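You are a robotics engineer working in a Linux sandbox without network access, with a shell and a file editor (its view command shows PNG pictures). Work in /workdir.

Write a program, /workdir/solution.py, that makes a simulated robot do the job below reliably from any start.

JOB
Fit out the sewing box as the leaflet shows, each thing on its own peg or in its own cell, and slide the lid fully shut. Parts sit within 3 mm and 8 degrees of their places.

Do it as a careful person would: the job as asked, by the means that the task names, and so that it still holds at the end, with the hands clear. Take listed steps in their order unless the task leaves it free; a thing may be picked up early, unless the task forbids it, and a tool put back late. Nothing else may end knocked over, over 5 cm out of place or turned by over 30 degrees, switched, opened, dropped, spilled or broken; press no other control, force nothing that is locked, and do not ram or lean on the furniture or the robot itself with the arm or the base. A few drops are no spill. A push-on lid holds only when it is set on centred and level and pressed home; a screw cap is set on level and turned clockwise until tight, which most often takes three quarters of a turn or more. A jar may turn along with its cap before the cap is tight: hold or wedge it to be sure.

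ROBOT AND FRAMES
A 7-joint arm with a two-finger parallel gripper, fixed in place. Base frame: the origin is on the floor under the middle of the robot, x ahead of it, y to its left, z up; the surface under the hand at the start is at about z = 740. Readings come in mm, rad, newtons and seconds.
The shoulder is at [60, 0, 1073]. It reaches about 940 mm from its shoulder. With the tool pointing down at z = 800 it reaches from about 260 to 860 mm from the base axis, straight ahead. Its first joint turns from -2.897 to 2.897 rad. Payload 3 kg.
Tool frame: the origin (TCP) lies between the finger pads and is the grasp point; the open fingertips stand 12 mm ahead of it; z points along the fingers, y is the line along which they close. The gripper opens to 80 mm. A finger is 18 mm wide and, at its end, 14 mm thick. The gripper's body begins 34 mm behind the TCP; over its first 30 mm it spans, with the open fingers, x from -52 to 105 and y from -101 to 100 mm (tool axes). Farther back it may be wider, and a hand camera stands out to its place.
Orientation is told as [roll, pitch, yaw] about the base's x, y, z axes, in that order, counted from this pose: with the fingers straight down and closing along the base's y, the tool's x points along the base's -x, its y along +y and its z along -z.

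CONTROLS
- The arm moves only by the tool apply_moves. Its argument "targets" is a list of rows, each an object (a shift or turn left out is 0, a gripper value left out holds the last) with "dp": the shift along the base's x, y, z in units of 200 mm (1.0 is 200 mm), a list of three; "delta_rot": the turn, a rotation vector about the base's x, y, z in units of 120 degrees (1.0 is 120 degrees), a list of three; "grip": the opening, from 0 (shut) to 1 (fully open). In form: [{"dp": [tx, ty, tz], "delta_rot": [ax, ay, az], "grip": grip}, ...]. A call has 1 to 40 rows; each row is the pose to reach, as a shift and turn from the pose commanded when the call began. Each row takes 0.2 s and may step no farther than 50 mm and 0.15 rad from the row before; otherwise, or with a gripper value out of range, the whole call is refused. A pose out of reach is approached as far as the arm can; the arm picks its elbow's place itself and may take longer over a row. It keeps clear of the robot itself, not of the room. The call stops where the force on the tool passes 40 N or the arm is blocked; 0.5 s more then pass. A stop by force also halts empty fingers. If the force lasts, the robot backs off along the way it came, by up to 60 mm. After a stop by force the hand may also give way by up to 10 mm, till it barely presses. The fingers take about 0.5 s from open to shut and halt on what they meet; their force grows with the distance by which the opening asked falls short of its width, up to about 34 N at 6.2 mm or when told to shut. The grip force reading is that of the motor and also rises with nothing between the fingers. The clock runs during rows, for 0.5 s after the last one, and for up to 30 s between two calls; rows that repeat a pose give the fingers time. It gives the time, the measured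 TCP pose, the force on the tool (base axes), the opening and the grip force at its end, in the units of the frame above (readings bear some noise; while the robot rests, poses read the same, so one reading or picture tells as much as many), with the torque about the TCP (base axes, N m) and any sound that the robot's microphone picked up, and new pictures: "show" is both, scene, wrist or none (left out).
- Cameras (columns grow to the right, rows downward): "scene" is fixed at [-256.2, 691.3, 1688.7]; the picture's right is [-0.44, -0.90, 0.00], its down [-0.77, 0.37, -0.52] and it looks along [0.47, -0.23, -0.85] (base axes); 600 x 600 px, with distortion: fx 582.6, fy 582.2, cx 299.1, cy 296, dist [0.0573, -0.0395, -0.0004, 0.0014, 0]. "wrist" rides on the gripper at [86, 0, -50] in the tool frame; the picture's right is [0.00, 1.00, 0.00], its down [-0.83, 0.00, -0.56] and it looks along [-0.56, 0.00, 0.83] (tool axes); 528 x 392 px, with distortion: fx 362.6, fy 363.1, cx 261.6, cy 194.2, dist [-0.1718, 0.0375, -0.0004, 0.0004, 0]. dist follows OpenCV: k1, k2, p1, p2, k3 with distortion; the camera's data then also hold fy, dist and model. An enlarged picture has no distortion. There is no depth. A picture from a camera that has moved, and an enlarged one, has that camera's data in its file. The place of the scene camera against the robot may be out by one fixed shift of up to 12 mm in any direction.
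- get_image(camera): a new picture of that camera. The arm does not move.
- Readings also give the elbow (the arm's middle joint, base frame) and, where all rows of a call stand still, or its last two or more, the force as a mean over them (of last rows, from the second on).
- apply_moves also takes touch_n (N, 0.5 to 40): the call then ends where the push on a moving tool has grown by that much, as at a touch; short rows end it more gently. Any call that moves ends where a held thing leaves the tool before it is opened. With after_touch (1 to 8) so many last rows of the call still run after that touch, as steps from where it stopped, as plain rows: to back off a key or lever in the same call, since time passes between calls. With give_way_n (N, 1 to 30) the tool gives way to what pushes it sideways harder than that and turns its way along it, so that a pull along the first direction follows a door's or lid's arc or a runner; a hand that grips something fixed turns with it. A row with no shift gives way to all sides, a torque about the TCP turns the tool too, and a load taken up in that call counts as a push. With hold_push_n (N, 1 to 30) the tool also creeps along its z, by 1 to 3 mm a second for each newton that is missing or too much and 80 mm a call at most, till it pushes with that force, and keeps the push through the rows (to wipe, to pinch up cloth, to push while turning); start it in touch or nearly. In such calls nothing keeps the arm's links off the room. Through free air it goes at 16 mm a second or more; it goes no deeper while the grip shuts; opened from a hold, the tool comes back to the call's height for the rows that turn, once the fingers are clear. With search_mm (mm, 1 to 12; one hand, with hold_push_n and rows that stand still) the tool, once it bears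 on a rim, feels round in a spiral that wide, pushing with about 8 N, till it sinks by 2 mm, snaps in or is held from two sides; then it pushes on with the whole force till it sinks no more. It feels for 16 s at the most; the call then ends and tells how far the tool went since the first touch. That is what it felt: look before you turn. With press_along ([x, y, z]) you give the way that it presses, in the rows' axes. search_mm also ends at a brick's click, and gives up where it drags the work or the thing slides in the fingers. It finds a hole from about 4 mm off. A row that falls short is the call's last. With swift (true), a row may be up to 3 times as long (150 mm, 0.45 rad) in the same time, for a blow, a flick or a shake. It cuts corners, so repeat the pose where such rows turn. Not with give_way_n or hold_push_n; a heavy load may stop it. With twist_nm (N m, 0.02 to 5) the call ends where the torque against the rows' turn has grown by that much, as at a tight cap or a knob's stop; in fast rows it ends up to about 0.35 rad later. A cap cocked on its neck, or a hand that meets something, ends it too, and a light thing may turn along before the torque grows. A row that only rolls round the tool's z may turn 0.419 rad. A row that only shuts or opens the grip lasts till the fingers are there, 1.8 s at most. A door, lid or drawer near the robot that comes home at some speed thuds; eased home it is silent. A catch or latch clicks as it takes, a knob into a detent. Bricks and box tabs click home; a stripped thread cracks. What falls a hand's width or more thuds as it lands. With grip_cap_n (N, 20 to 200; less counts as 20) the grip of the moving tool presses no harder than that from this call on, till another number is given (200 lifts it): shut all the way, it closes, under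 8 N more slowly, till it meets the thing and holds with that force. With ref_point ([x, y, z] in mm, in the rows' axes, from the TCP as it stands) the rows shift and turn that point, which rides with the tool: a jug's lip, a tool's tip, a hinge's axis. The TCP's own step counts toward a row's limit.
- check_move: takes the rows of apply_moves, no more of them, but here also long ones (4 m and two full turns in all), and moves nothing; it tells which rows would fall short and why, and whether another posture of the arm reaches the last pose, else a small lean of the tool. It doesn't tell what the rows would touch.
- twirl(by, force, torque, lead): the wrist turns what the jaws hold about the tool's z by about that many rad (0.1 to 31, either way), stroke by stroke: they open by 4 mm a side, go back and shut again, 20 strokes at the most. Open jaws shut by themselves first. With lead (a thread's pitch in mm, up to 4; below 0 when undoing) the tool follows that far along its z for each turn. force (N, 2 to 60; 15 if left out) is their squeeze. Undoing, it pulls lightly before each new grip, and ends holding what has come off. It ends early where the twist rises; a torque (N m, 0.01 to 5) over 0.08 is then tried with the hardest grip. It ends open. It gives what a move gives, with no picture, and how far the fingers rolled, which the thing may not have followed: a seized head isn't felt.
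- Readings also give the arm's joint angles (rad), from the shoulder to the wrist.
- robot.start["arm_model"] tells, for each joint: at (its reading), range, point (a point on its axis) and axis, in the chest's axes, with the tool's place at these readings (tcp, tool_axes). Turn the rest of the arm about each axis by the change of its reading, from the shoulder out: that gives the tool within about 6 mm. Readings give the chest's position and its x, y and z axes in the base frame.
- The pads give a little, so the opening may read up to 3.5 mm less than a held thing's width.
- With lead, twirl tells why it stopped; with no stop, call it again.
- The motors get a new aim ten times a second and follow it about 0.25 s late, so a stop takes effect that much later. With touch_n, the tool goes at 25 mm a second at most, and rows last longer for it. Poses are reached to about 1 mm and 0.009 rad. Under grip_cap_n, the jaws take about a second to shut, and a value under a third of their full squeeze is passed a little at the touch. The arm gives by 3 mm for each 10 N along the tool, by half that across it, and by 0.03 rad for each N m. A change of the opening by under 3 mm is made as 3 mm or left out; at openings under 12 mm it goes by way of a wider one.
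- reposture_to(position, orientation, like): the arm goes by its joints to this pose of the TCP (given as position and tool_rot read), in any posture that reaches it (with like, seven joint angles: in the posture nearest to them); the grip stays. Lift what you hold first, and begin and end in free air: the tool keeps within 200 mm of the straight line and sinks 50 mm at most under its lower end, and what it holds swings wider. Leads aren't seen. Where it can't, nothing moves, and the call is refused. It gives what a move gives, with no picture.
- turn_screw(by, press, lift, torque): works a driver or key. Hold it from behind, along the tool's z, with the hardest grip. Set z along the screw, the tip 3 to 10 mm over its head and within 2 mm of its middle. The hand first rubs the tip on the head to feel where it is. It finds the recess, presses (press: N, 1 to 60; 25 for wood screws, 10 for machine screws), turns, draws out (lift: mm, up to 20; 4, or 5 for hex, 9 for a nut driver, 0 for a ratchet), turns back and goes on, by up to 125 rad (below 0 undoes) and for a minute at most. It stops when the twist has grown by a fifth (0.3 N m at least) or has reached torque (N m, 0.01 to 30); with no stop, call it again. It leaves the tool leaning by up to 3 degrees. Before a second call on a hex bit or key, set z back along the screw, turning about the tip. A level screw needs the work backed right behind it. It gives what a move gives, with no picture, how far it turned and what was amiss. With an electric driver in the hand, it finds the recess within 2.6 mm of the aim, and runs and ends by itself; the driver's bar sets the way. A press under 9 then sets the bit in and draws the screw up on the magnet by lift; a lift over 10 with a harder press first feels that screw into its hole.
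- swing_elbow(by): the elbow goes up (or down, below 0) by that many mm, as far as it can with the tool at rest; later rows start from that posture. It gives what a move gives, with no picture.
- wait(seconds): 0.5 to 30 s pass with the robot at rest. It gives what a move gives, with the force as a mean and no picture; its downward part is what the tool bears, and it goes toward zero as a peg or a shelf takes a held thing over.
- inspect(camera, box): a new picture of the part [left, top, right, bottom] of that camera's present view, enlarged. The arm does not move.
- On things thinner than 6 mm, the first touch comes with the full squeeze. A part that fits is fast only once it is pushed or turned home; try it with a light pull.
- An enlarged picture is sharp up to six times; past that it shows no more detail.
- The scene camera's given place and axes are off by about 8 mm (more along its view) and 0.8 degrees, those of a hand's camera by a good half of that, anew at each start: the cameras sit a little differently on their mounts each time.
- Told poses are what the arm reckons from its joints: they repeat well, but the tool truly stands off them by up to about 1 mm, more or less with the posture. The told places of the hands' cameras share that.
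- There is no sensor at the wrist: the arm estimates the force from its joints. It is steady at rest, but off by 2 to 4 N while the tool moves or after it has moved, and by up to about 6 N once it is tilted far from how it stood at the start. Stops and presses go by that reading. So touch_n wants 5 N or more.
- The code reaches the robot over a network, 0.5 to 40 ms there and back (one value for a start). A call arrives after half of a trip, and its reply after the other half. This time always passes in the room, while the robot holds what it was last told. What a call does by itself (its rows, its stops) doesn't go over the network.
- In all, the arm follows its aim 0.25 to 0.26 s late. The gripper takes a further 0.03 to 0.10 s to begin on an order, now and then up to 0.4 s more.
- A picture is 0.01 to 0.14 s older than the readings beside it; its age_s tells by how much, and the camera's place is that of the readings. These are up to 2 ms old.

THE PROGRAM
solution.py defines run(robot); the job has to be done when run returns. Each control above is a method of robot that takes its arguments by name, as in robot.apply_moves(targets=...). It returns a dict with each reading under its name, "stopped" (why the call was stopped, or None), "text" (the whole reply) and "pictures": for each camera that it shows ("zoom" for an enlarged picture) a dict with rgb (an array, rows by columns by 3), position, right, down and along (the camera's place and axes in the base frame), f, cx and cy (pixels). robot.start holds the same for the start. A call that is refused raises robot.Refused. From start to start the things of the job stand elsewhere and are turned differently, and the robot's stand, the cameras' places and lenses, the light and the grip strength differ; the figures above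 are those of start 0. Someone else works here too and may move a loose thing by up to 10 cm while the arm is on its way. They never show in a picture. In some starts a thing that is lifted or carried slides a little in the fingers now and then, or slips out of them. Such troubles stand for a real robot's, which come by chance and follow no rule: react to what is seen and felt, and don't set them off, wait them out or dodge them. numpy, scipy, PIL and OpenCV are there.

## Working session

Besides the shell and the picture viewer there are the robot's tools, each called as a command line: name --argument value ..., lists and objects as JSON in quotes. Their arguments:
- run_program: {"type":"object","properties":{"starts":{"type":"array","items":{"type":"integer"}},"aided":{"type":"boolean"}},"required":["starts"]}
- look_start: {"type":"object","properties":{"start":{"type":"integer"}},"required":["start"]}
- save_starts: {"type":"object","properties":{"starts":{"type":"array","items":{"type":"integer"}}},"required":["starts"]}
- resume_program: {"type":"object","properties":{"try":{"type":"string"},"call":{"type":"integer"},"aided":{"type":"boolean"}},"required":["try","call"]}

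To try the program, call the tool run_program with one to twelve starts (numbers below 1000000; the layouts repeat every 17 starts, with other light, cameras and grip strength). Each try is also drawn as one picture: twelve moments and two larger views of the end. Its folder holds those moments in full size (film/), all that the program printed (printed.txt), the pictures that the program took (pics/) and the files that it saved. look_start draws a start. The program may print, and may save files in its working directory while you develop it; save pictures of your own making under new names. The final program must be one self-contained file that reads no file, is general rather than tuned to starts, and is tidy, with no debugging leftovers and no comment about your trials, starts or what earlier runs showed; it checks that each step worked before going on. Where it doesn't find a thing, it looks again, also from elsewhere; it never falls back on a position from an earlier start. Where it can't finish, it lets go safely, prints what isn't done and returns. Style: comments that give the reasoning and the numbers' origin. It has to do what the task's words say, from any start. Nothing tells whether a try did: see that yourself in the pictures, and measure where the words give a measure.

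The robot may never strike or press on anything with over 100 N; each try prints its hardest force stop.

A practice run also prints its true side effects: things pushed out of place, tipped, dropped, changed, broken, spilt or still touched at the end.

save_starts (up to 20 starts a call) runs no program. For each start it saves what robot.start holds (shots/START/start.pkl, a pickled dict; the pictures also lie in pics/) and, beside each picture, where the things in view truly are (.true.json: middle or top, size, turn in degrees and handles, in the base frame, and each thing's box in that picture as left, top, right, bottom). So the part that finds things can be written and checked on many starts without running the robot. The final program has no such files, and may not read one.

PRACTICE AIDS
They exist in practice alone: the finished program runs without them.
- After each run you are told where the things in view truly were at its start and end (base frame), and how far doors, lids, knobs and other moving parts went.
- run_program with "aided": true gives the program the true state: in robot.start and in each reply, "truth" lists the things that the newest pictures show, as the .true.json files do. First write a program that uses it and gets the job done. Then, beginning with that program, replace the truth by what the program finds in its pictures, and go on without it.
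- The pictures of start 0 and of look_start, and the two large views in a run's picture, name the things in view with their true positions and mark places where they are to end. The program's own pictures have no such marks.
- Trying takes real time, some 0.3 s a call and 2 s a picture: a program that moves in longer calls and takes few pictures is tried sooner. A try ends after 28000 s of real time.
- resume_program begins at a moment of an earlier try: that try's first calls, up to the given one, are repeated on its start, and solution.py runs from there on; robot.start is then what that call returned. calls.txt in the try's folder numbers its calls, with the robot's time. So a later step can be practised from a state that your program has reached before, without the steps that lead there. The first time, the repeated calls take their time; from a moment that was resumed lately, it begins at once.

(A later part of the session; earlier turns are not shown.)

```bash
cd /workdir && cat src/d_things.py
```

```text
# ------------------------------------------------------------------ things

def stances(*rests):
    """Turns in which a thing may rest, from (axis, tilt, sweep, count): tilted so
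    about that axis, then turned to count headings over sweep degrees."""
    return [turn(Z, sweep * i / count) @ turn(axis, tilt)
            for axis, tilt, sweep, count in rests for i in range(count)]


def half_turn(axis, z=0.0):
    return shift(z=z) @ turn(axis, 180) @ shift(z=-z)


class Grip:
    """A way to hold a thing: the tool's pose in the thing's frame, the width
    between the pads, and a cost that grows as the hold gets less sure."""

    def __init__(self, pose, width, cost=0.0):
        self.pose, self.width, self.cost = pose, width, cost


def pinch(point, closing, tilt, width, cost):
    """The grip with the middle of the fingertips at a point, closing along that
    heading (0 is the thing's y) and tilted so far about the closing line."""
    return Grip(shift(*point) @ turn(Z, closing) @ turn(Y, tilt) @ DOWN @ shift(z=-TIP), width, cost)


def barrel_grips(width, low, high, tilts, closings=(0,), at=(0, 0)):
    """Grips across a round body that is about that wide from low to high."""
    grips, heights = [], np.arange(low + 0.25, high, 0.5)
    axis = np.c_[np.tile(at, (len(heights), 1)), heights]
    for tilt, closing, depth in itertools.product(tilts, closings, (3.5, 5, 7, 10, 14)):
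        grip = pinch((*at, high - depth if abs(tilt) < 90 else low + depth), closing, tilt, width, 0)
        x, _, z = carry(inv(grip.pose), axis).T
        on_pad = 0.5 * ((abs(x) < 9) & (z < TIP) & (z > TIP - 18)).sum()
        if on_pad >= 3:
            grip.cost = 24 / min(on_pad, 12) - 2
            grips.append(grip)
    return grips


def waist_grips(width, waist, offsets, tilts):
    """Grips across a lying round body, at its waist or so far off it; the fingertips reach past its axis."""
    return [Grip(shift(z=waist + offset) @ turn(Y, side * tilt) @ DOWN @ shift(z=past - TIP),
                 width, 12 / past - 1.5 + offset / 3)
            for offset, tilt, side, past in itertools.product(offsets, tilts, (-1, 1), (2, 4, 7))]


def end_grips(radius, height):
    """Grips on the two flat ends of a spool, to get a lying one out of a tight spot."""
    return [Grip(shift(radius - depth, 0, height / 2) @ turn(Y, 90) @ turn(Z, 90) @ DOWN @ shift(z=-TIP),
                 height, 24 / depth) for depth in (4, 6, 9, 13)]


def divider_grips(offsets, ribs=()):
    """By its faces from above; lying flat it offers only its long edges, or a pair of ribs."""
    grips = [pinch((x, 0, DIVIDER_HEIGHT - depth), closing, tilt, 5, abs(x) / 8 + 14 / depth - 1)
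             for x in offsets for depth in (9, 14) for closing in (0, 180) for tilt in range(-45, 46, 15)]
    for x, side, tilt in itertools.product(offsets, (-1, 1), (-50, -45, -40, -20, 0, 20, 40, 45, 50)):
        # The pads' corner leads; it stays 0.9 mm over what the plate lies on.
        flat = turn(X, 90 * side) @ shift(z=-DIVIDER_HEIGHT / 2)
        grip = pinch((1.5 * x, 0, 9 * abs(np.sin(np.radians(tilt))) - 1.6), 90 - 90 * side, tilt, 0, 0)
        grips.append(Grip(inv(flat) @ grip.pose, DIVIDER_HEIGHT, 8))
    for x, side, tilt in itertools.product(ribs, (-1, 1), (35, 40, 45, 50, 60, 75, 90, 105, 120)):
        # The pads' corner leads; it stays 1 mm clear of the plate.
        point = x, -3.5 - 9 * abs(np.cos(np.radians(tilt))), 24 if tilt <= 50 else 17
        grips.append(pinch(point, 90 * side, -side * tilt, 13.5, 6))
    return grips


def block_grips():
    """Its cell leaves no room beside it, so it is best held by two of its pins."""
    grips = []
    for flip, tilt in itertools.product((0, 180), (-30, -15, 0, 15, 30)):
        for depth in (5, 7, 10):
            z, cost = PIN_TOP - depth, 24 / depth - 2
            grips += [pinch((0, y, z), 90 + flip, tilt, 36.2, cost + 0.5) for y in (-19, 19)]
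            grips += [pinch((x, 0, z), flip, tilt, 43.2, cost + 0.5) for x in (-15.5, 15.5)]
        grips += [pinch((0, 0, 8), closing + flip, tilt, width, 0) for closing, width in ((90, 56), (0, 66))]
    return grips


class Kind:
    """What a sort of thing looks like, how it may rest and how it may be held.

    rests: the stances that a search tries; the first is the usual one.
    wobble: how far (degrees, about its own axes) it may be from the nearest of them.
    twins: half turns that only its small details tell from the true pose.
    alike: turns that make no difference to it.
    above: the height from which on it has its colour.
    """

    def __init__(self, name, shape, colour, rests, wobble=7, twins=(), alike=(), above=0, grips=()):
        self.name, self.shape, self.colour, self.grips = name, shape, colour, grips
        self.wobble, self.twins, self.alike = wobble, twins, list(alike) or [np.eye(4)]
        self.core = shape.core[shape.core[:, 2] > above][:40]
        self.stances = [self.grounded(stance) for stance in stances(*rests)]
        self.usual = rests[0][3]
        self.is_round = self.usual == 1
        # For each stance a point near the middle, then a dozen more to test for colour.
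        anchor = self.core[norm(self.core - self.core.mean(0), axis=1).argmin()]
        self.probes = np.array([carry(stance, np.vstack([anchor, self.core[:12]])) for stance in self.stances])

    def grounded(self, stance):
        points = np.vstack([self.shape.edges[:, :3], self.shape.skin])
        return shift(z=-carry(stance, points)[:, 2].min()) @ stance


UPRIGHT, LEANING = (X, 0, 0, 1), (X, 20, 360, 8)
SPOOL_RESTS = [UPRIGHT, LEANING, (X, 44, 360, 12), (X, 70, 360, 12), (X, 90, 180, 12)]
SPINS = stances((X, 0, 360, 24))
TILTS, STEEP_TILTS = [-45, -30, -22, -15, -7, 0, 7, 15, 22, 30, 45], [52, 60, 68, 75, 80, 85, 90]


def spool_kind(name, colour, flange, thread, height, lip, bore):
    either_end = SPINS + [spin @ half_turn(Y, height / 2) for spin in SPINS]
    grips = (barrel_grips(2 * flange, 0, height, TILTS) + end_grips(flange, height)
             + waist_grips(2 * flange, height / 2, (0, height / 3), STEEP_TILTS))
    return Kind(name, spool_shape(flange, thread, height, lip, bore), colour, SPOOL_RESTS,
                alike=either_end, grips=grips)


DIVIDER_TURNS = [half_turn(axis, DIVIDER_HEIGHT / 2) for axis in (X, Y, Z)]
BOX = Kind("box", box_shape(), "brown", [(X, 0, 180, 60)], (0.1, 0.1, 1.5), [half_turn(Z)], above=20)
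RACK = Kind("divider holder", rack_shape(), "wood", [(X, 0, 180, 45)], (1, 1, 2))
# The knob is off the lid's middle: only pads before and behind it keep the nose from sinking.
LID = Kind("lid", lid_shape(), "brown",
           [(X, 0, 360, 120), *((axis, s * tilt, 360, 60) for axis, tilt in ((Y, 12), (X, 22)) for s in (-1, 1))],
           (4, 3, 1.5), above=3,
           grips=barrel_grips(23.8, 11.4, 22.1, range(-30, 31, 15), (90, 270), (KNOB_X, 0)))
LONG = Kind("long divider", divider_shape(109.5, (-SHORT_X, SHORT_X)), "wood",
            [(X, 0, 180, 72), (X, -90, 180, 72)], (6, 2, 1.5), DIVIDER_TURNS,
            grips=divider_grips((0, -18, 18), (-SHORT_X, SHORT_X)))
SHORT = Kind("short divider", divider_shape(SHORT_HALF, ()), "wood",
             [(X, 0, 180, 36), (X, 90, 180, 30), (Y, 90, 180, 18), (X, 60, 360, 36), (X, 30, 360, 36)], (8, 4, 4),
             alike=[np.eye(4)] + DIVIDER_TURNS, grips=divider_grips((0, -12, 12)))
BLOCK = Kind("bobbin block", block_shape(), "wood", [(X, 0, 180, 30)], 4,
             alike=[np.eye(4), half_turn(Z)], grips=block_grips())
REELS = [spool_kind(f"{colour} reel", colour, 12.95, 12.1, 34, 2, 3.9)
         for colour in ("pink", "orange", "green", "purple")]
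BOBBIN = spool_kind("bobbin", "cream", 10.1, 9.3, 11.7, 1, 3.1)
THIMBLE = Kind("thimble", thimble_shape(), "brass", [UPRIGHT, LEANING, (X, 86, 360, 24), (X, 180, 0, 1)], 7,
               [half_turn(X, 10.4)], SPINS, grips=barrel_grips(16.5, 1, 17, TILTS + list(range(135, 226, 15)))
               + waist_grips(16.5, 10, (0, 4, 8), STEEP_TILTS + [105]))
# The pads keep 30 degrees away from the tape's tab, which is at its x.
TAPE = Kind("tape measure", tape_shape(), "yellow", [UPRIGHT, LEANING, (X, 90, 180, 12)],
            grips=barrel_grips(50, 3, 15, (-30, -15, -7, 0, 7, 15, 30), np.r_[-60:61:10, 120:241:10]))
CUSHION = Kind("pincushion", cushion_shape(), "red", [UPRIGHT, LEANING, (X, 90, 360, 16)], above=17,
               alike=stances((X, 0, 360, 36)), grips=barrel_grips(49.6, 0, 13.7, TILTS))


class Thing:
    def __init__(self, shape, pose):
        self.shape, self.pose = shape, pose

    @property
    def middle(self):
        return carry(self.pose, self.shape.middle)


def distance(things, points, most):
    """How far each point is from the nearest of the things, up to most."""
    flat = points.reshape(-1, 3)
    gaps, low, high = np.full(len(flat), float(most)), flat.min(0), flat.max(0)
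    for thing in things:
        if norm(np.clip(thing.middle, low, high) - thing.middle) < thing.shape.radius + most:
            gaps = np.minimum(gaps, thing.shape.distance(carry(inv(thing.pose), flat), most))
    return gaps.reshape(points.shape[:-1])


class Part(Thing):
    """A thing of a known kind; its pose is None while it is not found."""

    def __init__(self, kind):
        super().__init__(kind.shape, None)
        self.kind = kind


# --------------------------------------------------------------- searching

# A true thing has a likeness of 0.4 to 0.8; chance fits mostly stay under 0.3.
LIKELY, SURE = 0.3, 0.42


def likeness(kind, pose, views, cover=()):
    """From 0 to 1, how well the views bear out such a thing at this pose: its edges
    are there, its colour fills it, and that colour ends at its contour."""
    edges, inside, outside = [], [], []
    for m in match_all(views, kind.shape, pose, cover, 1.0):
        # Edges of a rare direction count for more, or any two parallel lines would do.
        ways = np.rint(np.angle(m.normals @ [1, 1j]) * 4 / np.pi).astype(int) % 4
        shares = np.bincount(ways)[ways] ** -0.5
        weights = m.nearest(np.zeros(m.count), m.width(0.3))[1] / m.view.camera.clarity
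        edges.append(weights * shares / shares.mean())
        mask, core = m.view.mask(kind.colour), carry(pose, kind.core)
        inside.append(sample(mask, m.view.project(core[m.view.sees(core, cover)])) / 255)
        outside.append(1 - sample(mask, m.pixels + m.outward * (2 + m.scale))[m.outward.any(1)] / 255)
    if not edges:
        return 0.0
    edges, inside, outside = map(np.concatenate, (edges, inside, outside))
    if len(inside) < 4 or len(outside) < 5:
        return 0.0
    return edges.sum() / (len(edges) + 10) * min(1.0, inside.mean() / 0.8) * (0.45 + 0.55 * outside.mean())


def propose(kind, count, view, level, allowed, cover):
    """Rough poses, with scores, where one view shows something like this kind resting
    at the given level in one of its first count stances; allowed(points) limits where."""
    mask, shape, probes = view.mask(kind.colour), kind.shape, kind.probes[:count]
    scale = view.scale(view.meet(view.centre[None], level)[0])
    size = 2 * round(4 * scale) + 1
    seeds = cv2.morphologyEx(mask, cv2.MORPH_OPEN, np.ones((3, 3)))
    seeds = (cv2.morphologyEx(seeds, cv2.MORPH_CLOSE, np.ones((size, size))) > 128) & view.valid
    stride = max(1, round(0.8 * shape.step * scale))
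    pixels = np.argwhere(seeds[::stride, ::stride])[:, ::-1] * stride
    if not len(pixels):
        return []
    points = view.meet(pixels, level + shape.middle[2])
    keep = allowed(points)
    pixels = pixels[keep][view.sees(points[keep], cover)]

    def flat(offsets):
        return np.rint(offsets).astype(int) @ [1, mask.shape[1]]

    # Within a small tile of the picture, a moved thing is just a moved outline.
    tiles, found = (pixels // (64 * max(1, scale))) @ [1, 100], []
    for tile in np.unique(tiles):
        spots = pixels[tiles == tile]
        origin = spots.mean(0)
        anchors = view.meet(np.tile(origin, (count, 1)), level + probes[:, 0, 2:])
        moves = anchors - probes[:, 0]
        offsets = flat(view.project(probes[:, 1:] + moves[:, None]) - origin)
        filled = mask.take(flat(spots)[:, None] + offsets[:, None], mode="clip").mean(2) / 255
        for i in np.nonzero(filled.max(1) > 0.7)[0]:
            pose, good = shift(*moves[i]) @ kind.stances[i], filled[i] > 0.7
            sight = unit((view.eye - carry(pose, shape.middle)) @ pose[:3, :3])
            starts, ends = view.project(carry(pose, shape.sketch(tuple(np.rint(8 * sight)))))
            ways = unit(ends - starts) @ [1, 1j]
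            grain = view.grain.take(flat(spots[good])[:, None] + flat(starts - origin), mode="clip")
            score = filled[i, good] * np.maximum(-(grain * ways.conj() ** 2).real, 0).mean(1)
            best = view.meet(spots[good][[score.argmax()]], anchors[i, 2])[0]
            found.append((score.max(), shift(*(best - anchors[i])) @ pose, view))
    return found


def best_variant(kind, pose, views, cover):
    """Of the pose, its twins and the nearest plain rest, the one that fits best,
    with its likeness.  The less likely ones have to fit clearly better."""
    shape, poses = kind.shape, [pose]
    if kind is LONG:
        # Its long edges fit as well when it is slid along them.
        slid = [pose @ shift(x) @ ends for x in np.arange(-40, 40, 2) for ends in (np.eye(4), half_turn(Z))]
        best = max(slid, key=lambda p: likeness(kind, p, views[:2], cover))
        poses = [refine(shape, best, views, spread_of(1, (2, 0.5, 0.5), about=best[:3, :3]), cover)]
    poses += [refine(shape, poses[0] @ twin, views, spread_of(0.8, 30 / shape.radius), cover) for twin in kind.twins]
    score, pose = max(((likeness(kind, p, views, cover) * (0.9 if p[2, 2] < -0.5 else 1), p) for p in poses),
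                      key=lambda pair: pair[0])
    up = pose[2, :3]
    rest = min((np.sign(up[2] + 1e-9) * Z, unit([up[0], up[1], 0])), key=lambda axis: angle(axis, up))
    if angle(rest, up) < 20:
        lean = unit(np.cross(pose[:3, :3] @ rest, Z)) * np.radians(angle(rest, up))
        level = nudge(pose, np.r_[0, 0, 0, lean], carry(pose, shape.middle))
        level = refine(shape, level, views, spread_of(1, (0.02, 0.02, 60 / shape.radius)), cover)
        if (level_score := likeness(kind, level, views, cover)) > 0.93 * score:
            return max(score, level_score), level
    return score, pose


def search(kind, views, levels, allowed, cover=(), wanted=1):
    """Poses of things of this kind in the views, as (likeness, pose), best first.
    The unusual stances are tried only if the usual ones leave a doubt."""
    shape, found = kind.shape, []
    for count in sorted({kind.usual, len(kind.stances)}):
        rough = [guess for view in views for level in levels
                 for guess in propose(kind, count, view, level, allowed, cover)]
        rough.sort(key=lambda guess: -guess[0])
        tried = []
        for score, pose, view in rough:
            if len(tried) == 4 + 4 * wanted or score < 0.4 * rough[0][0]:
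                break
            middle = carry(pose, shape.middle)
            near = [other for other in tried if norm(carry(other, shape.middle) - middle) < 0.6 * shape.radius]
            sure = [other for like, other in found if like > SURE]
            if (len(near) >= 3 or any(norm(rotvec(other, pose)) < 0.05 for other in near)
                    or any(norm(carry(other, shape.middle) - middle) < 0.6 * shape.radius for other in sure)):
                continue
            tried.append(pose)
            seeing = [v for v in views if v.sees(carry(pose, kind.core), cover).mean() > 0.4]
            seeing = sorted(seeing, key=lambda v: (v is not view, -v.scale(middle)))[:4]
            # One view leaves the distance open: the thing may stand a board's height lower.
            sight = unit(middle - view.eye)
            across = unit(np.cross(sight, view.pose[:3, 0]))
            axes = np.c_[across, np.cross(sight, across), sight]
            pose = refine(shape, pose, seeing, spread_of((1.5, 1.5, 6), kind.wobble, axes, pose[:3, :3]), cover)
            if (distance(cover, carry(pose, kind.core), 1) < 0).mean() < 0.3 \
                    and likeness(kind, pose, seeing, cover) > LIKELY / 2:
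                found = distinct(kind, found + [best_variant(kind, pose, seeing, cover)])
            if sum(like > SURE for like, _ in found) >= wanted:
                return found
    return found


def distinct(kind, found):
    """The finds, best first, without those that overlap a better one."""
    kept = []
    for score, pose in sorted(found, key=lambda pair: -pair[0]):
        others = [Thing(kind.shape, other) for _, other in kept]
        if (distance(others, carry(pose, kind.core), 3) < 2).mean() < 0.2:
            kept.append((score, pose))
    return kept


def plan_points(views, colours, z, least_area):
    """Points of the level z in big patches that most views show in these colours."""
    share = sum(view.from_above(np.maximum.reduce([view.mask(c) for c in colours]), z).astype(np.float32)
                for view in views)
    seen = sum(view.from_above(np.full_like(view.valid, 255, np.uint8), z).astype(np.float32) for view in views)
    patches = cv2.morphologyEx(np.uint8(share > 0.6 * seen + 1), cv2.MORPH_OPEN, np.ones((5, 5)))
    _, labels, stats, _ = cv2.connectedComponentsWithStats(patches)
    big = stats[:, cv2.CC_STAT_AREA] * PLAN_STEP ** 2 > least_area
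    return np.argwhere(big[labels] & (labels > 0))[:, ::-1] * PLAN_STEP - PLAN_HALF


def find_board(views, top):
    """The blue board's pose, with y away from the robot; None if too little shows."""
    points = plan_points(views, ["deep blue"], top, 12000)
    if len(points) * PLAN_STEP ** 2 < 60000:
        return None
    middle, sides, degrees = cv2.minAreaRect(np.float32(points))
    pose = shift(*middle, top - BOARD_HEIGHT) @ turn(Z, degrees + 90 * (sides[0] < sides[1]))
    return pose @ turn(Z, 180 * (pose[:2, 1] @ middle < 0))


def find_clutter(views, board):
    """Coloured heaps far bigger than any part, as 20 mm posts 60 mm high."""
    points = plan_points(views, ["pink", "yellow", "red", "green", "purple"], board[2, 3] + 30, 4000)
    clutter = Shape(1)
    for x, y in np.unique(points // 20, axis=0) * 20:
        clutter.solid((x, x + 20), (y, y + 20), (0, 60))
    return [Thing(clutter, shift(z=board[2, 3]))] if len(points) else []


def find_leaflet(views, board):
    """The leaflet behind the board, from points of its print that two views share.
    It leans back by 30 degrees and is 420 x 310 mm; all under it counts as solid."""
    sift, points = cv2.SIFT_create(contrastThreshold=0.01), [np.zeros((0, 3))]
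    marks = [(view, *sift.detectAndCompute(view.rgb, np.uint8(view.valid))) for view in views]
    for (a, a_keys, a_codes), (b, b_keys, b_codes) in itertools.combinations(marks, 2):
        pairs = cv2.BFMatcher(crossCheck=True).match(a_codes, b_codes)
        u = unit(a.meet(np.array([a_keys[p.queryIdx].pt for p in pairs]), 0) - a.eye)
        v = unit(b.meet(np.array([b_keys[p.trainIdx].pt for p in pairs]), 0) - b.eye)
        normal = np.cross(u, v)
        reach = (np.cross(b.eye - a.eye, v) * normal).sum(1) / (normal ** 2).sum(1)
        points.append((a.eye + u * reach[:, None])[(abs(unit(normal) @ (b.eye - a.eye)) < 1.2) & (reach > 50)])
    points = carry(inv(board), np.vstack(points))
    points = points[(points[:, 2] > 15) & (points[:, 1] > BOARD_HALF[1])]
    faces = [turn(Z, yaw) @ shift(y=foot) @ turn(X, -30)
             for yaw, foot in grid(np.arange(-25, 25, 0.5), np.arange(BOARD_HALF[1], 400, 2))]
    hits = [(abs(carry(inv(face), points)[:, 1]) < 2.5).sum() for face in faces]
    if max(hits) < 10:
        return []
    face = board @ faces[np.argmax(hits)]
    # Its pale ends hardly show, but the two dark sides of the box in its last panel do.
    sides = grid([73.5, 177.5], [0], np.arange(25, 76, 5))

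    def darkness(x, view):
        points = carry(face @ shift(x), sides)
        left, on, right = (sample(view.tones[..., 1], view.project(points + off * face[:3, 0]))
                           for off in (-7, 0, 7))
        return (np.minimum(left, right) - on)[view.sees(points)].sum()

    x = max(np.arange(-250, 250, 1.5), key=lambda x: sum(darkness(x, view) for view in views))
    return [Thing(Shape(1).solid((-212, 212), (-2, 150), (0, 315)), face @ shift(x))]
```

```bash
cd /workdir && cat src/a_head.py src/b_shapes.py
```

```text
"""Fit out the sewing box as its leaflet shows and slide the lid shut.

Every thing is known by its shape.  The wrist camera is first calibrated on
the box; then each part is found by colour and outline, taken, measured again
in the fingers, and set in.  A part that lies on its side or too far out is
first stood up on a free spot of the board.  After each step a new picture has
to show the part in its place, or the step is done again.

Lengths are in mm and poses are 4 x 4 matrices.  Sizes are those of the kit's
parts, measured in enlarged pictures.
"""
import contextlib
import itertools
from functools import cached_property, lru_cache

import cv2
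import numpy as np
from numpy.linalg import inv, norm
from scipy.spatial.transform import Rotation

X, Y, Z = np.eye(3)
DOWN = np.diag([-1.0, 1, -1, 1])        # the tool's axes when its orientation reads zero
TIP = 12.0                              # the fingertips stand so far ahead of the TCP
RANDOM = np.random.default_rng(0)


# ---------------------------------------------------------------- geometry

def shift(x=0.0, y=0.0, z=0.0):
    pose = np.eye(4)
    pose[:3, 3] = x, y, z
    return pose


def turn(axis, degrees):
    pose = np.eye(4)
    pose[:3, :3] = Rotation.from_rotvec(np.radians(degrees) * axis).as_matrix()
    return pose


def frame(x_axis, y_axis, z_axis, origin):
    """A pose from its axes, which are squared up as they may be rounded."""
    pose = shift(*origin)
    pose[:3, :3] = Rotation.from_matrix(np.c_[x_axis, y_axis, z_axis]).as_matrix()
    return pose


def carry(pose, points):
    return np.asarray(points, float) @ pose[:3, :3].T + pose[:3, 3]


def nudge(pose, step, about):
    """The pose shifted by step[:3] and turned by step[3:] (rad) about a point."""
    move = np.eye(4)
    move[:3, :3] = Rotation.from_rotvec(step[3:]).as_matrix()
    move[:3, 3] = about + step[:3] - move[:3, :3] @ about
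    return move @ pose


def unit(v):
    v = np.asarray(v, float)
    return v / (norm(v, axis=-1, keepdims=True) + 1e-12)


def rotvec(start, end):
    return Rotation.from_matrix(end[:3, :3] @ start[:3, :3].T).as_rotvec()


def angle(a, b):
    return np.degrees(np.arccos(np.clip(unit(a) @ unit(b), -1, 1)))


def heading(v):
    return np.degrees(np.arctan2(v[1], v[0]))


def wrap(degrees):
    return (degrees + 180) % 360 - 180


def ramp(values, zero, one):
    return np.clip((values - zero) / (one - zero), 0, 1)


def grid(*axes):
    return np.stack(np.meshgrid(*axes, indexing="ij"), -1).reshape(-1, len(axes))


# ------------------------------------------------------------------ shapes

class Shape:
    """A thing as bricks and turned bodies, with z = 0 at its foot and z up.

    Edges are kept as samples: point, direction, the normals of the two faces
    that meet there, and whether the edge shows when both faces do.
    """

    def __init__(self, step):
        self.step = step
        self.edges = np.zeros((0, 13))
        self.flanks = np.zeros((0, 5))      # x, y, radius, z, slope on turned bodies
        self.solids = np.zeros((0, 7))      # low corner, high corner, 1 if round

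    def line(self, a, b, face, other, sharp=True):
        a, b = np.array(a, float), np.array(b, float)
        count = max(1, round(norm(b - a) / self.step))
        points = a + np.outer((np.arange(count) + 0.5) / count, b - a)
        rest = np.tile(np.r_[unit(b - a), face, other, sharp], (count, 1))
        self.edges = np.vstack([self.edges, np.c_[points, rest]])
        return self

    def ring(self, radius, z, at=(0, 0), face=(0, 1), other=(0, 1), sharp=True):
        """A circle; its faces' normals are given as (outward, upward)."""
        count = max(10, round(2 * np.pi * radius / self.step))
        t = np.arange(count) * 2 * np.pi / count
        out = np.c_[np.cos(t), np.sin(t), 0 * t]
        samples = np.c_[radius * out + [*at, z], np.cross(Z, out), face[0] * out + face[1] * Z,
                        other[0] * out + other[1] * Z, np.full(count, sharp)]
        self.edges = np.vstack([self.edges, samples])
        return self

    def solid(self, xs, ys, zs, is_round=False):
        spans = np.sort([xs, ys, zs])
        self.solids = np.vstack([self.solids, np.r_[spans[:, 0], spans[:, 1], is_round]])
        return self

    def brick(self, xs, ys, zs):
        spans, axes = np.sort([xs, ys, zs]).astype(float), np.eye(3)
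        for i, p, q in itertools.product(range(3), (0, 1), (0, 1)):
            j, k = (i + 1) % 3, (i + 2) % 3
            base = spans[j, p] * axes[j] + spans[k, q] * axes[k]
            self.line(base + spans[i, 0] * axes[i], base + spans[i, 1] * axes[i],
                      (2 * p - 1) * axes[j], (2 * q - 1) * axes[k])
        return self.solid(xs, ys, zs)

    def rib(self, place, foot, top):
        """One side of a groove for a divider; place(across, out, z) tells where it stands."""
        origin = np.array(place(0, 0, 0))
        across, out = place(1, 0, 0) - origin, place(0, 1, 0) - origin
        section = [(2.85, foot), (6.75, foot), (6.75, top), (4.3, top), (2.85, top - 4)]
        faces = [-Z, across, Z, unit(1.45 * Z - 4 * across), -across]
        for i, (a, z) in enumerate(section):
            b, next_z = section[(i + 1) % 5]
            self.line(place(a, 5, z), place(b, 5, next_z), out, faces[i])
            self.line(place(a, 0, z), place(a, 5, z), faces[i - 1], faces[i], i < 4)
        for a, z in ((2.85, top - 4), (4.3, top)):
            self.solid(*np.c_[place(a, 0, foot), place(6.75, 5, z)])
        return self

    def lathe(self, profile, at=(0, 0), smooth=()):
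        """A turned body from (radius, z) points, foot first; smooth ones are no creases."""
        faces = [(0, -1)]
        for (r0, z0), (r1, z1) in itertools.pairwise(profile):
            faces.append(unit([z1 - z0, r0 - r1]))
            if z1 > z0:
                count = max(1, round((z1 - z0) / self.step))
                self.flanks = np.vstack([self.flanks] + [
                    [*at, r0 + t * (r1 - r0), z0 + t * (z1 - z0), (r1 - r0) / (z1 - z0)]
                    for t in (np.arange(count) + 0.5) / count])
                r = min(r0, r1)
                self.solid((at[0] - r, at[0] + r), (at[1] - r, at[1] + r), (z0, z1), True)
        faces.append((0, 1))
        for i, (radius, z) in enumerate(profile):
            self.ring(radius, z, at, faces[i], faces[i + 1], i not in smooth)
        return self

    @cached_property
    def middle(self):
        return (self.solids[:, :3].min(0) + self.solids[:, 3:6].max(0)) / 2

    @cached_property
    def radius(self):
        return norm(self.solids[:, 3:6].max(0) - self.middle)

    @cached_property
    def core(self):
        """Points well inside, which show the thing's colour from every side."""
        sizes = self.solids[:, 3:6] - self.solids[:, :3]
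        picks = RANDOM.choice(len(sizes), 400, p=sizes.prod(1) / sizes.prod(1).sum())
        room = np.maximum(sizes[picks] / 2 - 1.5, 0)
        room[:, :2] *= np.where(self.solids[picks, 6:] > 0, 0.7, 1)
        return self.solids[picks, :3] + sizes[picks] / 2 + room * RANDOM.uniform(-1, 1, (400, 3))

    @cached_property
    def skin(self):
        """About 60 points spread over its surface, for testing the room round it."""
        bricks = [grid(*np.linspace(s[:3], s[3:6], 3).T) for s in self.solids if not s[6]]
        points = np.vstack([self.edges[:, :3], *bricks])
        picks = [points[0]]
        while len(picks) < 60:
            picks.append(points[norm(points[:, None] - picks, axis=2).min(1).argmax()])
        return np.array(picks)

    def distance(self, points, most):
        """How far each point is from the shape (below 0 inside it), up to most."""
        gaps = np.full(len(points), float(most))
        low, high = self.solids[:, :3] - most, self.solids[:, 3:6] + most
        near = np.nonzero(((points > low.min(0)) & (points < high.max(0))).all(1))[0]
        if not len(near):
            return gaps
        x, y, z = points[near].T
        close = ((low < points[near].max(0)) & (high > points[near].min(0))).all(1)
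        for x0, y0, z0, x1, y1, z1, is_round in self.solids[close]:
            a, b, c = np.maximum(x0 - x, x - x1), np.maximum(y0 - y, y - y1), np.maximum(z0 - z, z - z1)
            if is_round:
                a, b = np.hypot(x - (x0 + x1) / 2, y - (y0 + y1) / 2) - (x1 - x0) / 2, -np.inf
            outside = np.sqrt(sum(np.maximum(d, 0) ** 2 for d in (a, b, c)))
            gaps[near] = np.minimum(gaps[near], outside + np.minimum(np.maximum(np.maximum(a, b), c), 0))
        return gaps

    @lru_cache(maxsize=3000)
    def sketch(self, direction):
        """A few samples of the outline from a rounded direction, for a quick search."""
        points, ways, _ = self.outline(self.middle + 300 * unit(direction))
        few = RANDOM.permutation(len(points))[:int(60 + self.radius)]
        return np.array([points[few], points[few] + 0.1 * ways[few]])

    def spans(self, points, ways, skin):
        """Where each line enters and leaves each solid, shrunk by skin."""
        low, high = self.solids[:, :3] + skin, self.solids[:, 3:6] - skin
        ways = np.where(abs(ways) < 1e-6, 1e-6, ways)
        enter, leave = -np.inf, np.inf
        for i in range(3):
            a = (low[:, i] - points[:, i, None]) / ways[:, i, None]
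            b = (high[:, i] - points[:, i, None]) / ways[:, i, None]
            enter, leave = np.maximum(enter, np.minimum(a, b)), np.minimum(leave, np.maximum(a, b))
        turned = self.solids[:, 6] > 0
        if turned.any():
            off = points[:, None, :2] - (low + high)[turned, :2] / 2
            a = (ways[:, :2] ** 2).sum(1)[:, None]
            b = (off * ways[:, None, :2]).sum(2)
            c = (off ** 2).sum(2) - ((high - low)[turned, 0] / 2) ** 2
            root = np.sqrt(np.maximum(b * b - a * c, 0))
            enter[:, turned] = np.maximum(enter[:, turned], (-b - root) / a)
            leave[:, turned] = np.minimum(leave[:, turned], (-b + root) / a)
        return enter, leave

    def hides(self, points, eye, skin=0.15):
        enter, leave = self.spans(points, unit(eye - points), skin)
        reach = norm(eye - points, axis=1)[:, None]
        return ((leave > enter + 1e-6) & (leave > 0.6) & (enter < reach)).any(1)

    def outline(self, eye):
        """The edges seen from eye: points, directions, and outward normals,
        which are zero except on the outer contour."""
        e = self.edges
        sight = eye - e[:, :3]
        front, other = (e[:, 6:9] * sight).sum(1) > 0, (e[:, 9:12] * sight).sum(1) > 0
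        rows = np.c_[e[:, :6], (e[:, 6:9] + e[:, 9:12]) * (front != other)[:, None]]
        rows = [rows[(front != other) | (front & (e[:, 12] > 0))]]
        # A turned body's contour runs where its surface is edge-on to the eye.
        x, y, r, z, slope = self.flanks.T
        cosine = (r + slope * (eye[2] - z)) / (np.hypot(eye[0] - x, eye[1] - y) + 1e-9)
        for side in (-1, 1):
            t = np.arctan2(eye[1] - y, eye[0] - x) + side * np.arccos(np.clip(cosine, -1, 1))
            c, s = np.cos(t), np.sin(t)
            along = unit(np.c_[slope * c, slope * s, np.ones_like(t)])
            rows.append(np.c_[x + r * c, y + r * s, z, along, c, s, -slope][abs(cosine) < 1])
        rows = np.vstack(rows)
        enter, leave = self.spans(rows[:, :3], unit(eye - rows[:, :3]), 0.15)
        crossed = leave > enter + 1e-6
        rows[crossed.any(1), 6:] = 0
        rows = rows[~(crossed & (leave > 0.6)).any(1)]
        return rows[:, :3], rows[:, 3:6], rows[:, 6:]


# The box's own frame: x toward the open end, y toward the pegs at the back.
FLOOR, SILL, RIM = 6.0, 49.5, 59.0
PEG_XS, PEG_Y, POST_X, POST_SEAT, PEG_TOP = (-84, -42, 0, 42), 43.0, 84.0, 22.0, 33.7
LONG_Y, SHORT_X, CELL_X, CELL_Y, DIVIDER_HEIGHT = 15.0, 37.0, 74.75, -27.5, 34.0
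PINS, BLOCK_TOP, PIN_TOP = [(x, y) for y in (19, -19) for x in (-15.5, 15.5)], 17.0, 29.0
KNOB_X, LID_HALF, MOUTH_X, GROOVE_LENGTH = 48.0, 115.5, 118.0, 232.0
TABLE, BOARD_HALF, BOARD_HEIGHT = 740.0, (360.0, 185.0), 9.0
SLOT_XS, SLOT_FLOOR, SHORT_HALF = (-50, 0, 50), 6.0, 39.5


def box_shape():
    box = Shape(3.0)
    for s in (-1, 1):
        box.line((-118, s * 75.5, RIM), (118, s * 75.5, RIM), Z, s * Y)
        box.line((-110, s * 67.5, RIM), (118, s * 67.5, RIM), Z, -s * Y)
        box.line((-110, s * 67.5, FLOOR), (110, s * 67.5, FLOOR), Z, -s * Y)
        box.line((s * 110, -67.5, FLOOR), (s * 110, 67.5, FLOOR), Z, -s * X)
        box.line((-118, s * 75.5, 0), (118, s * 75.5, 0), -Z, s * Y)
        box.line((s * 118, -75.5, 0), (s * 118, 75.5, 0), -Z, s * X)
        box.line((118, s * 67.5, RIM), (118, s * 75.5, RIM), Z, X)
        box.line((-114 + s * 4, -67.5, RIM), (-114 + s * 4, 67.5, RIM), Z, s * X)
        box.line((114 + s * 4, -67.5, SILL), (114 + s * 4, 67.5, SILL), Z, s * X)
        box.solid((-118, 118), (s * 67.5, s * 75.5), (0, RIM))
        box.solid((s * 110, s * 118), (-75.5, 75.5), (0, SILL if s > 0 else RIM))
        for t in (-1, 1):
            box.line((t * 118, s * 75.5, 0), (t * 118, s * 75.5, SILL), t * X, s * Y, False)
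            box.rib(lambda across, out, z, s=s, t=t: (s * (110 - out), LONG_Y + t * across, z), FLOOR, 39.5)
            box.rib(lambda across, out, z, s=s, t=t: (s * SHORT_X + t * across, out - 67.5, z), FLOOR, 39.5)
    for x in PEG_XS:
        box.lathe([(3, FLOOR), (3, PEG_TOP - 3), (1.8, PEG_TOP)], (x, PEG_Y), smooth=(1,))
    box.lathe([(11, FLOOR), (11, POST_SEAT), (5.5, POST_SEAT), (5.5, 32), (3.5, 36)],
              (POST_X, PEG_Y), smooth=(3,))
    return box.solid((-118, 118), (-75.5, 75.5), (0, FLOOR))


def spool_shape(flange, thread, height, lip, bore):
    spool = Shape(1.5).lathe([(flange, 0), (flange, lip), (thread, lip), (thread, height - lip),
                              (flange, height - lip), (flange, height)], smooth=(1, 2, 3, 4))
    return spool.ring(bore, height).ring(bore, 0, face=(0, -1), other=(0, -1))


def divider_shape(half, ribs):
    """A 5 mm plate bevelled all round; rib pairs on its -y face open in a funnel at the top."""
    divider, top = Shape(2.5), DIVIDER_HEIGHT
    for s, t in itertools.product((-1, 1), repeat=2):
        z, bevel, corner = top / 2 * (1 + t), unit([0, s * 2.3, t * 0.9]), unit([t, s, 0])
        divider.line((-half, s * 1.6, z), (half, s * 1.6, z), t * Z, bevel)
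        divider.line((-half, s * 2.5, z - t * 2.3), (half, s * 2.5, z - t * 2.3), bevel, s * Y)
        divider.line((t * half, s * 1.6, 1), (t * half, s * 1.6, top - 1), t * X, corner, False)
        divider.line((t * (half - 0.9), s * 2.5, 1), (t * (half - 0.9), s * 2.5, top - 1), corner, s * Y, False)
    divider.solid((0.9 - half, half - 0.9), (-2.5, 2.5), (2.3, top - 2.3))
    divider.solid((-half, half), (-1.6, 1.6), (0, top))
    # Seen edge-on, only the four corners tell where it is: they get close samples.
    divider.step = 0.7
    for s, t in itertools.product((-1, 1), repeat=2):
        divider.line((s * half, -1.4, top / 2 * (1 + t)), (s * half, 1.4, top / 2 * (1 + t)), t * Z, s * X)
    divider.step = 1.5
    for x, side in itertools.product(ribs, (-1, 1)):
        divider.rib(lambda across, out, z, x=x, side=side: (x + side * across, -2.5 - out, z), 0, top - 0.5)
    return divider


def block_shape():
    block = Shape(2.0).brick((-28, 28), (-33, 33), (0, BLOCK_TOP))
    for pin in PINS:
        block.lathe([(2.6, BLOCK_TOP), (2.6, PIN_TOP - 2), (1.7, PIN_TOP)], pin, smooth=(1,))
    return block


def rack_shape():
    rack = Shape(3.0)
    ends = [-70] + [x + side * 3.4 for x in SLOT_XS for side in (-1, 1)] + [70]
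    for xs in zip(ends[::2], ends[1::2]):
        rack.brick(xs, (-22, 22), (0, 18.3))
    return rack.solid((-70, 70), (-22, 22), (0, SLOT_FLOOR))


def lid_shape():
    """The clear plate hardly shows: strip and knob tell its pose."""
    lid = Shape(2.0).brick((107.7, LID_HALF), (-66.3, 66.3), (3, 10))
    lid.solid((-LID_HALF, LID_HALF), (-70.7, 70.7), (0, 3))
    return lid.lathe([(8.7, 3), (8.7, 11.4), (11.9, 11.4), (11.9, 22.1), (11, 23.4)],
                     (KNOB_X, 0), smooth=(1, 4))


def board_shape():
    x, y = BOARD_HALF
    return Shape(1).solid((-x, x), (-y, y), (0, BOARD_HEIGHT))


def thimble_shape():
    thimble = Shape(1.2).lathe([(8.85, 0), (8.85, 3.2), (8.35, 3.2), (7.6, 16), (7, 19), (5, 20.8)],
                               smooth=(1, 2, 3, 4))
    return thimble.ring(7.3, 0, face=(0, -1), other=(0, -1))


def tape_shape():
    return Shape(2.0).lathe([(22, 0), (25, 3), (25, 15), (22, 18)]).ring(7, 18)


def cushion_shape():
    return Shape(2.0).lathe([(24.8, 0), (24.8, 13.7), (22, 13.7), (24.6, 19), (24.2, 24), (22, 29),
                             (16.5, 33), (8, 35.7)], smooth=(2, 3, 4, 5, 6, 7))
```

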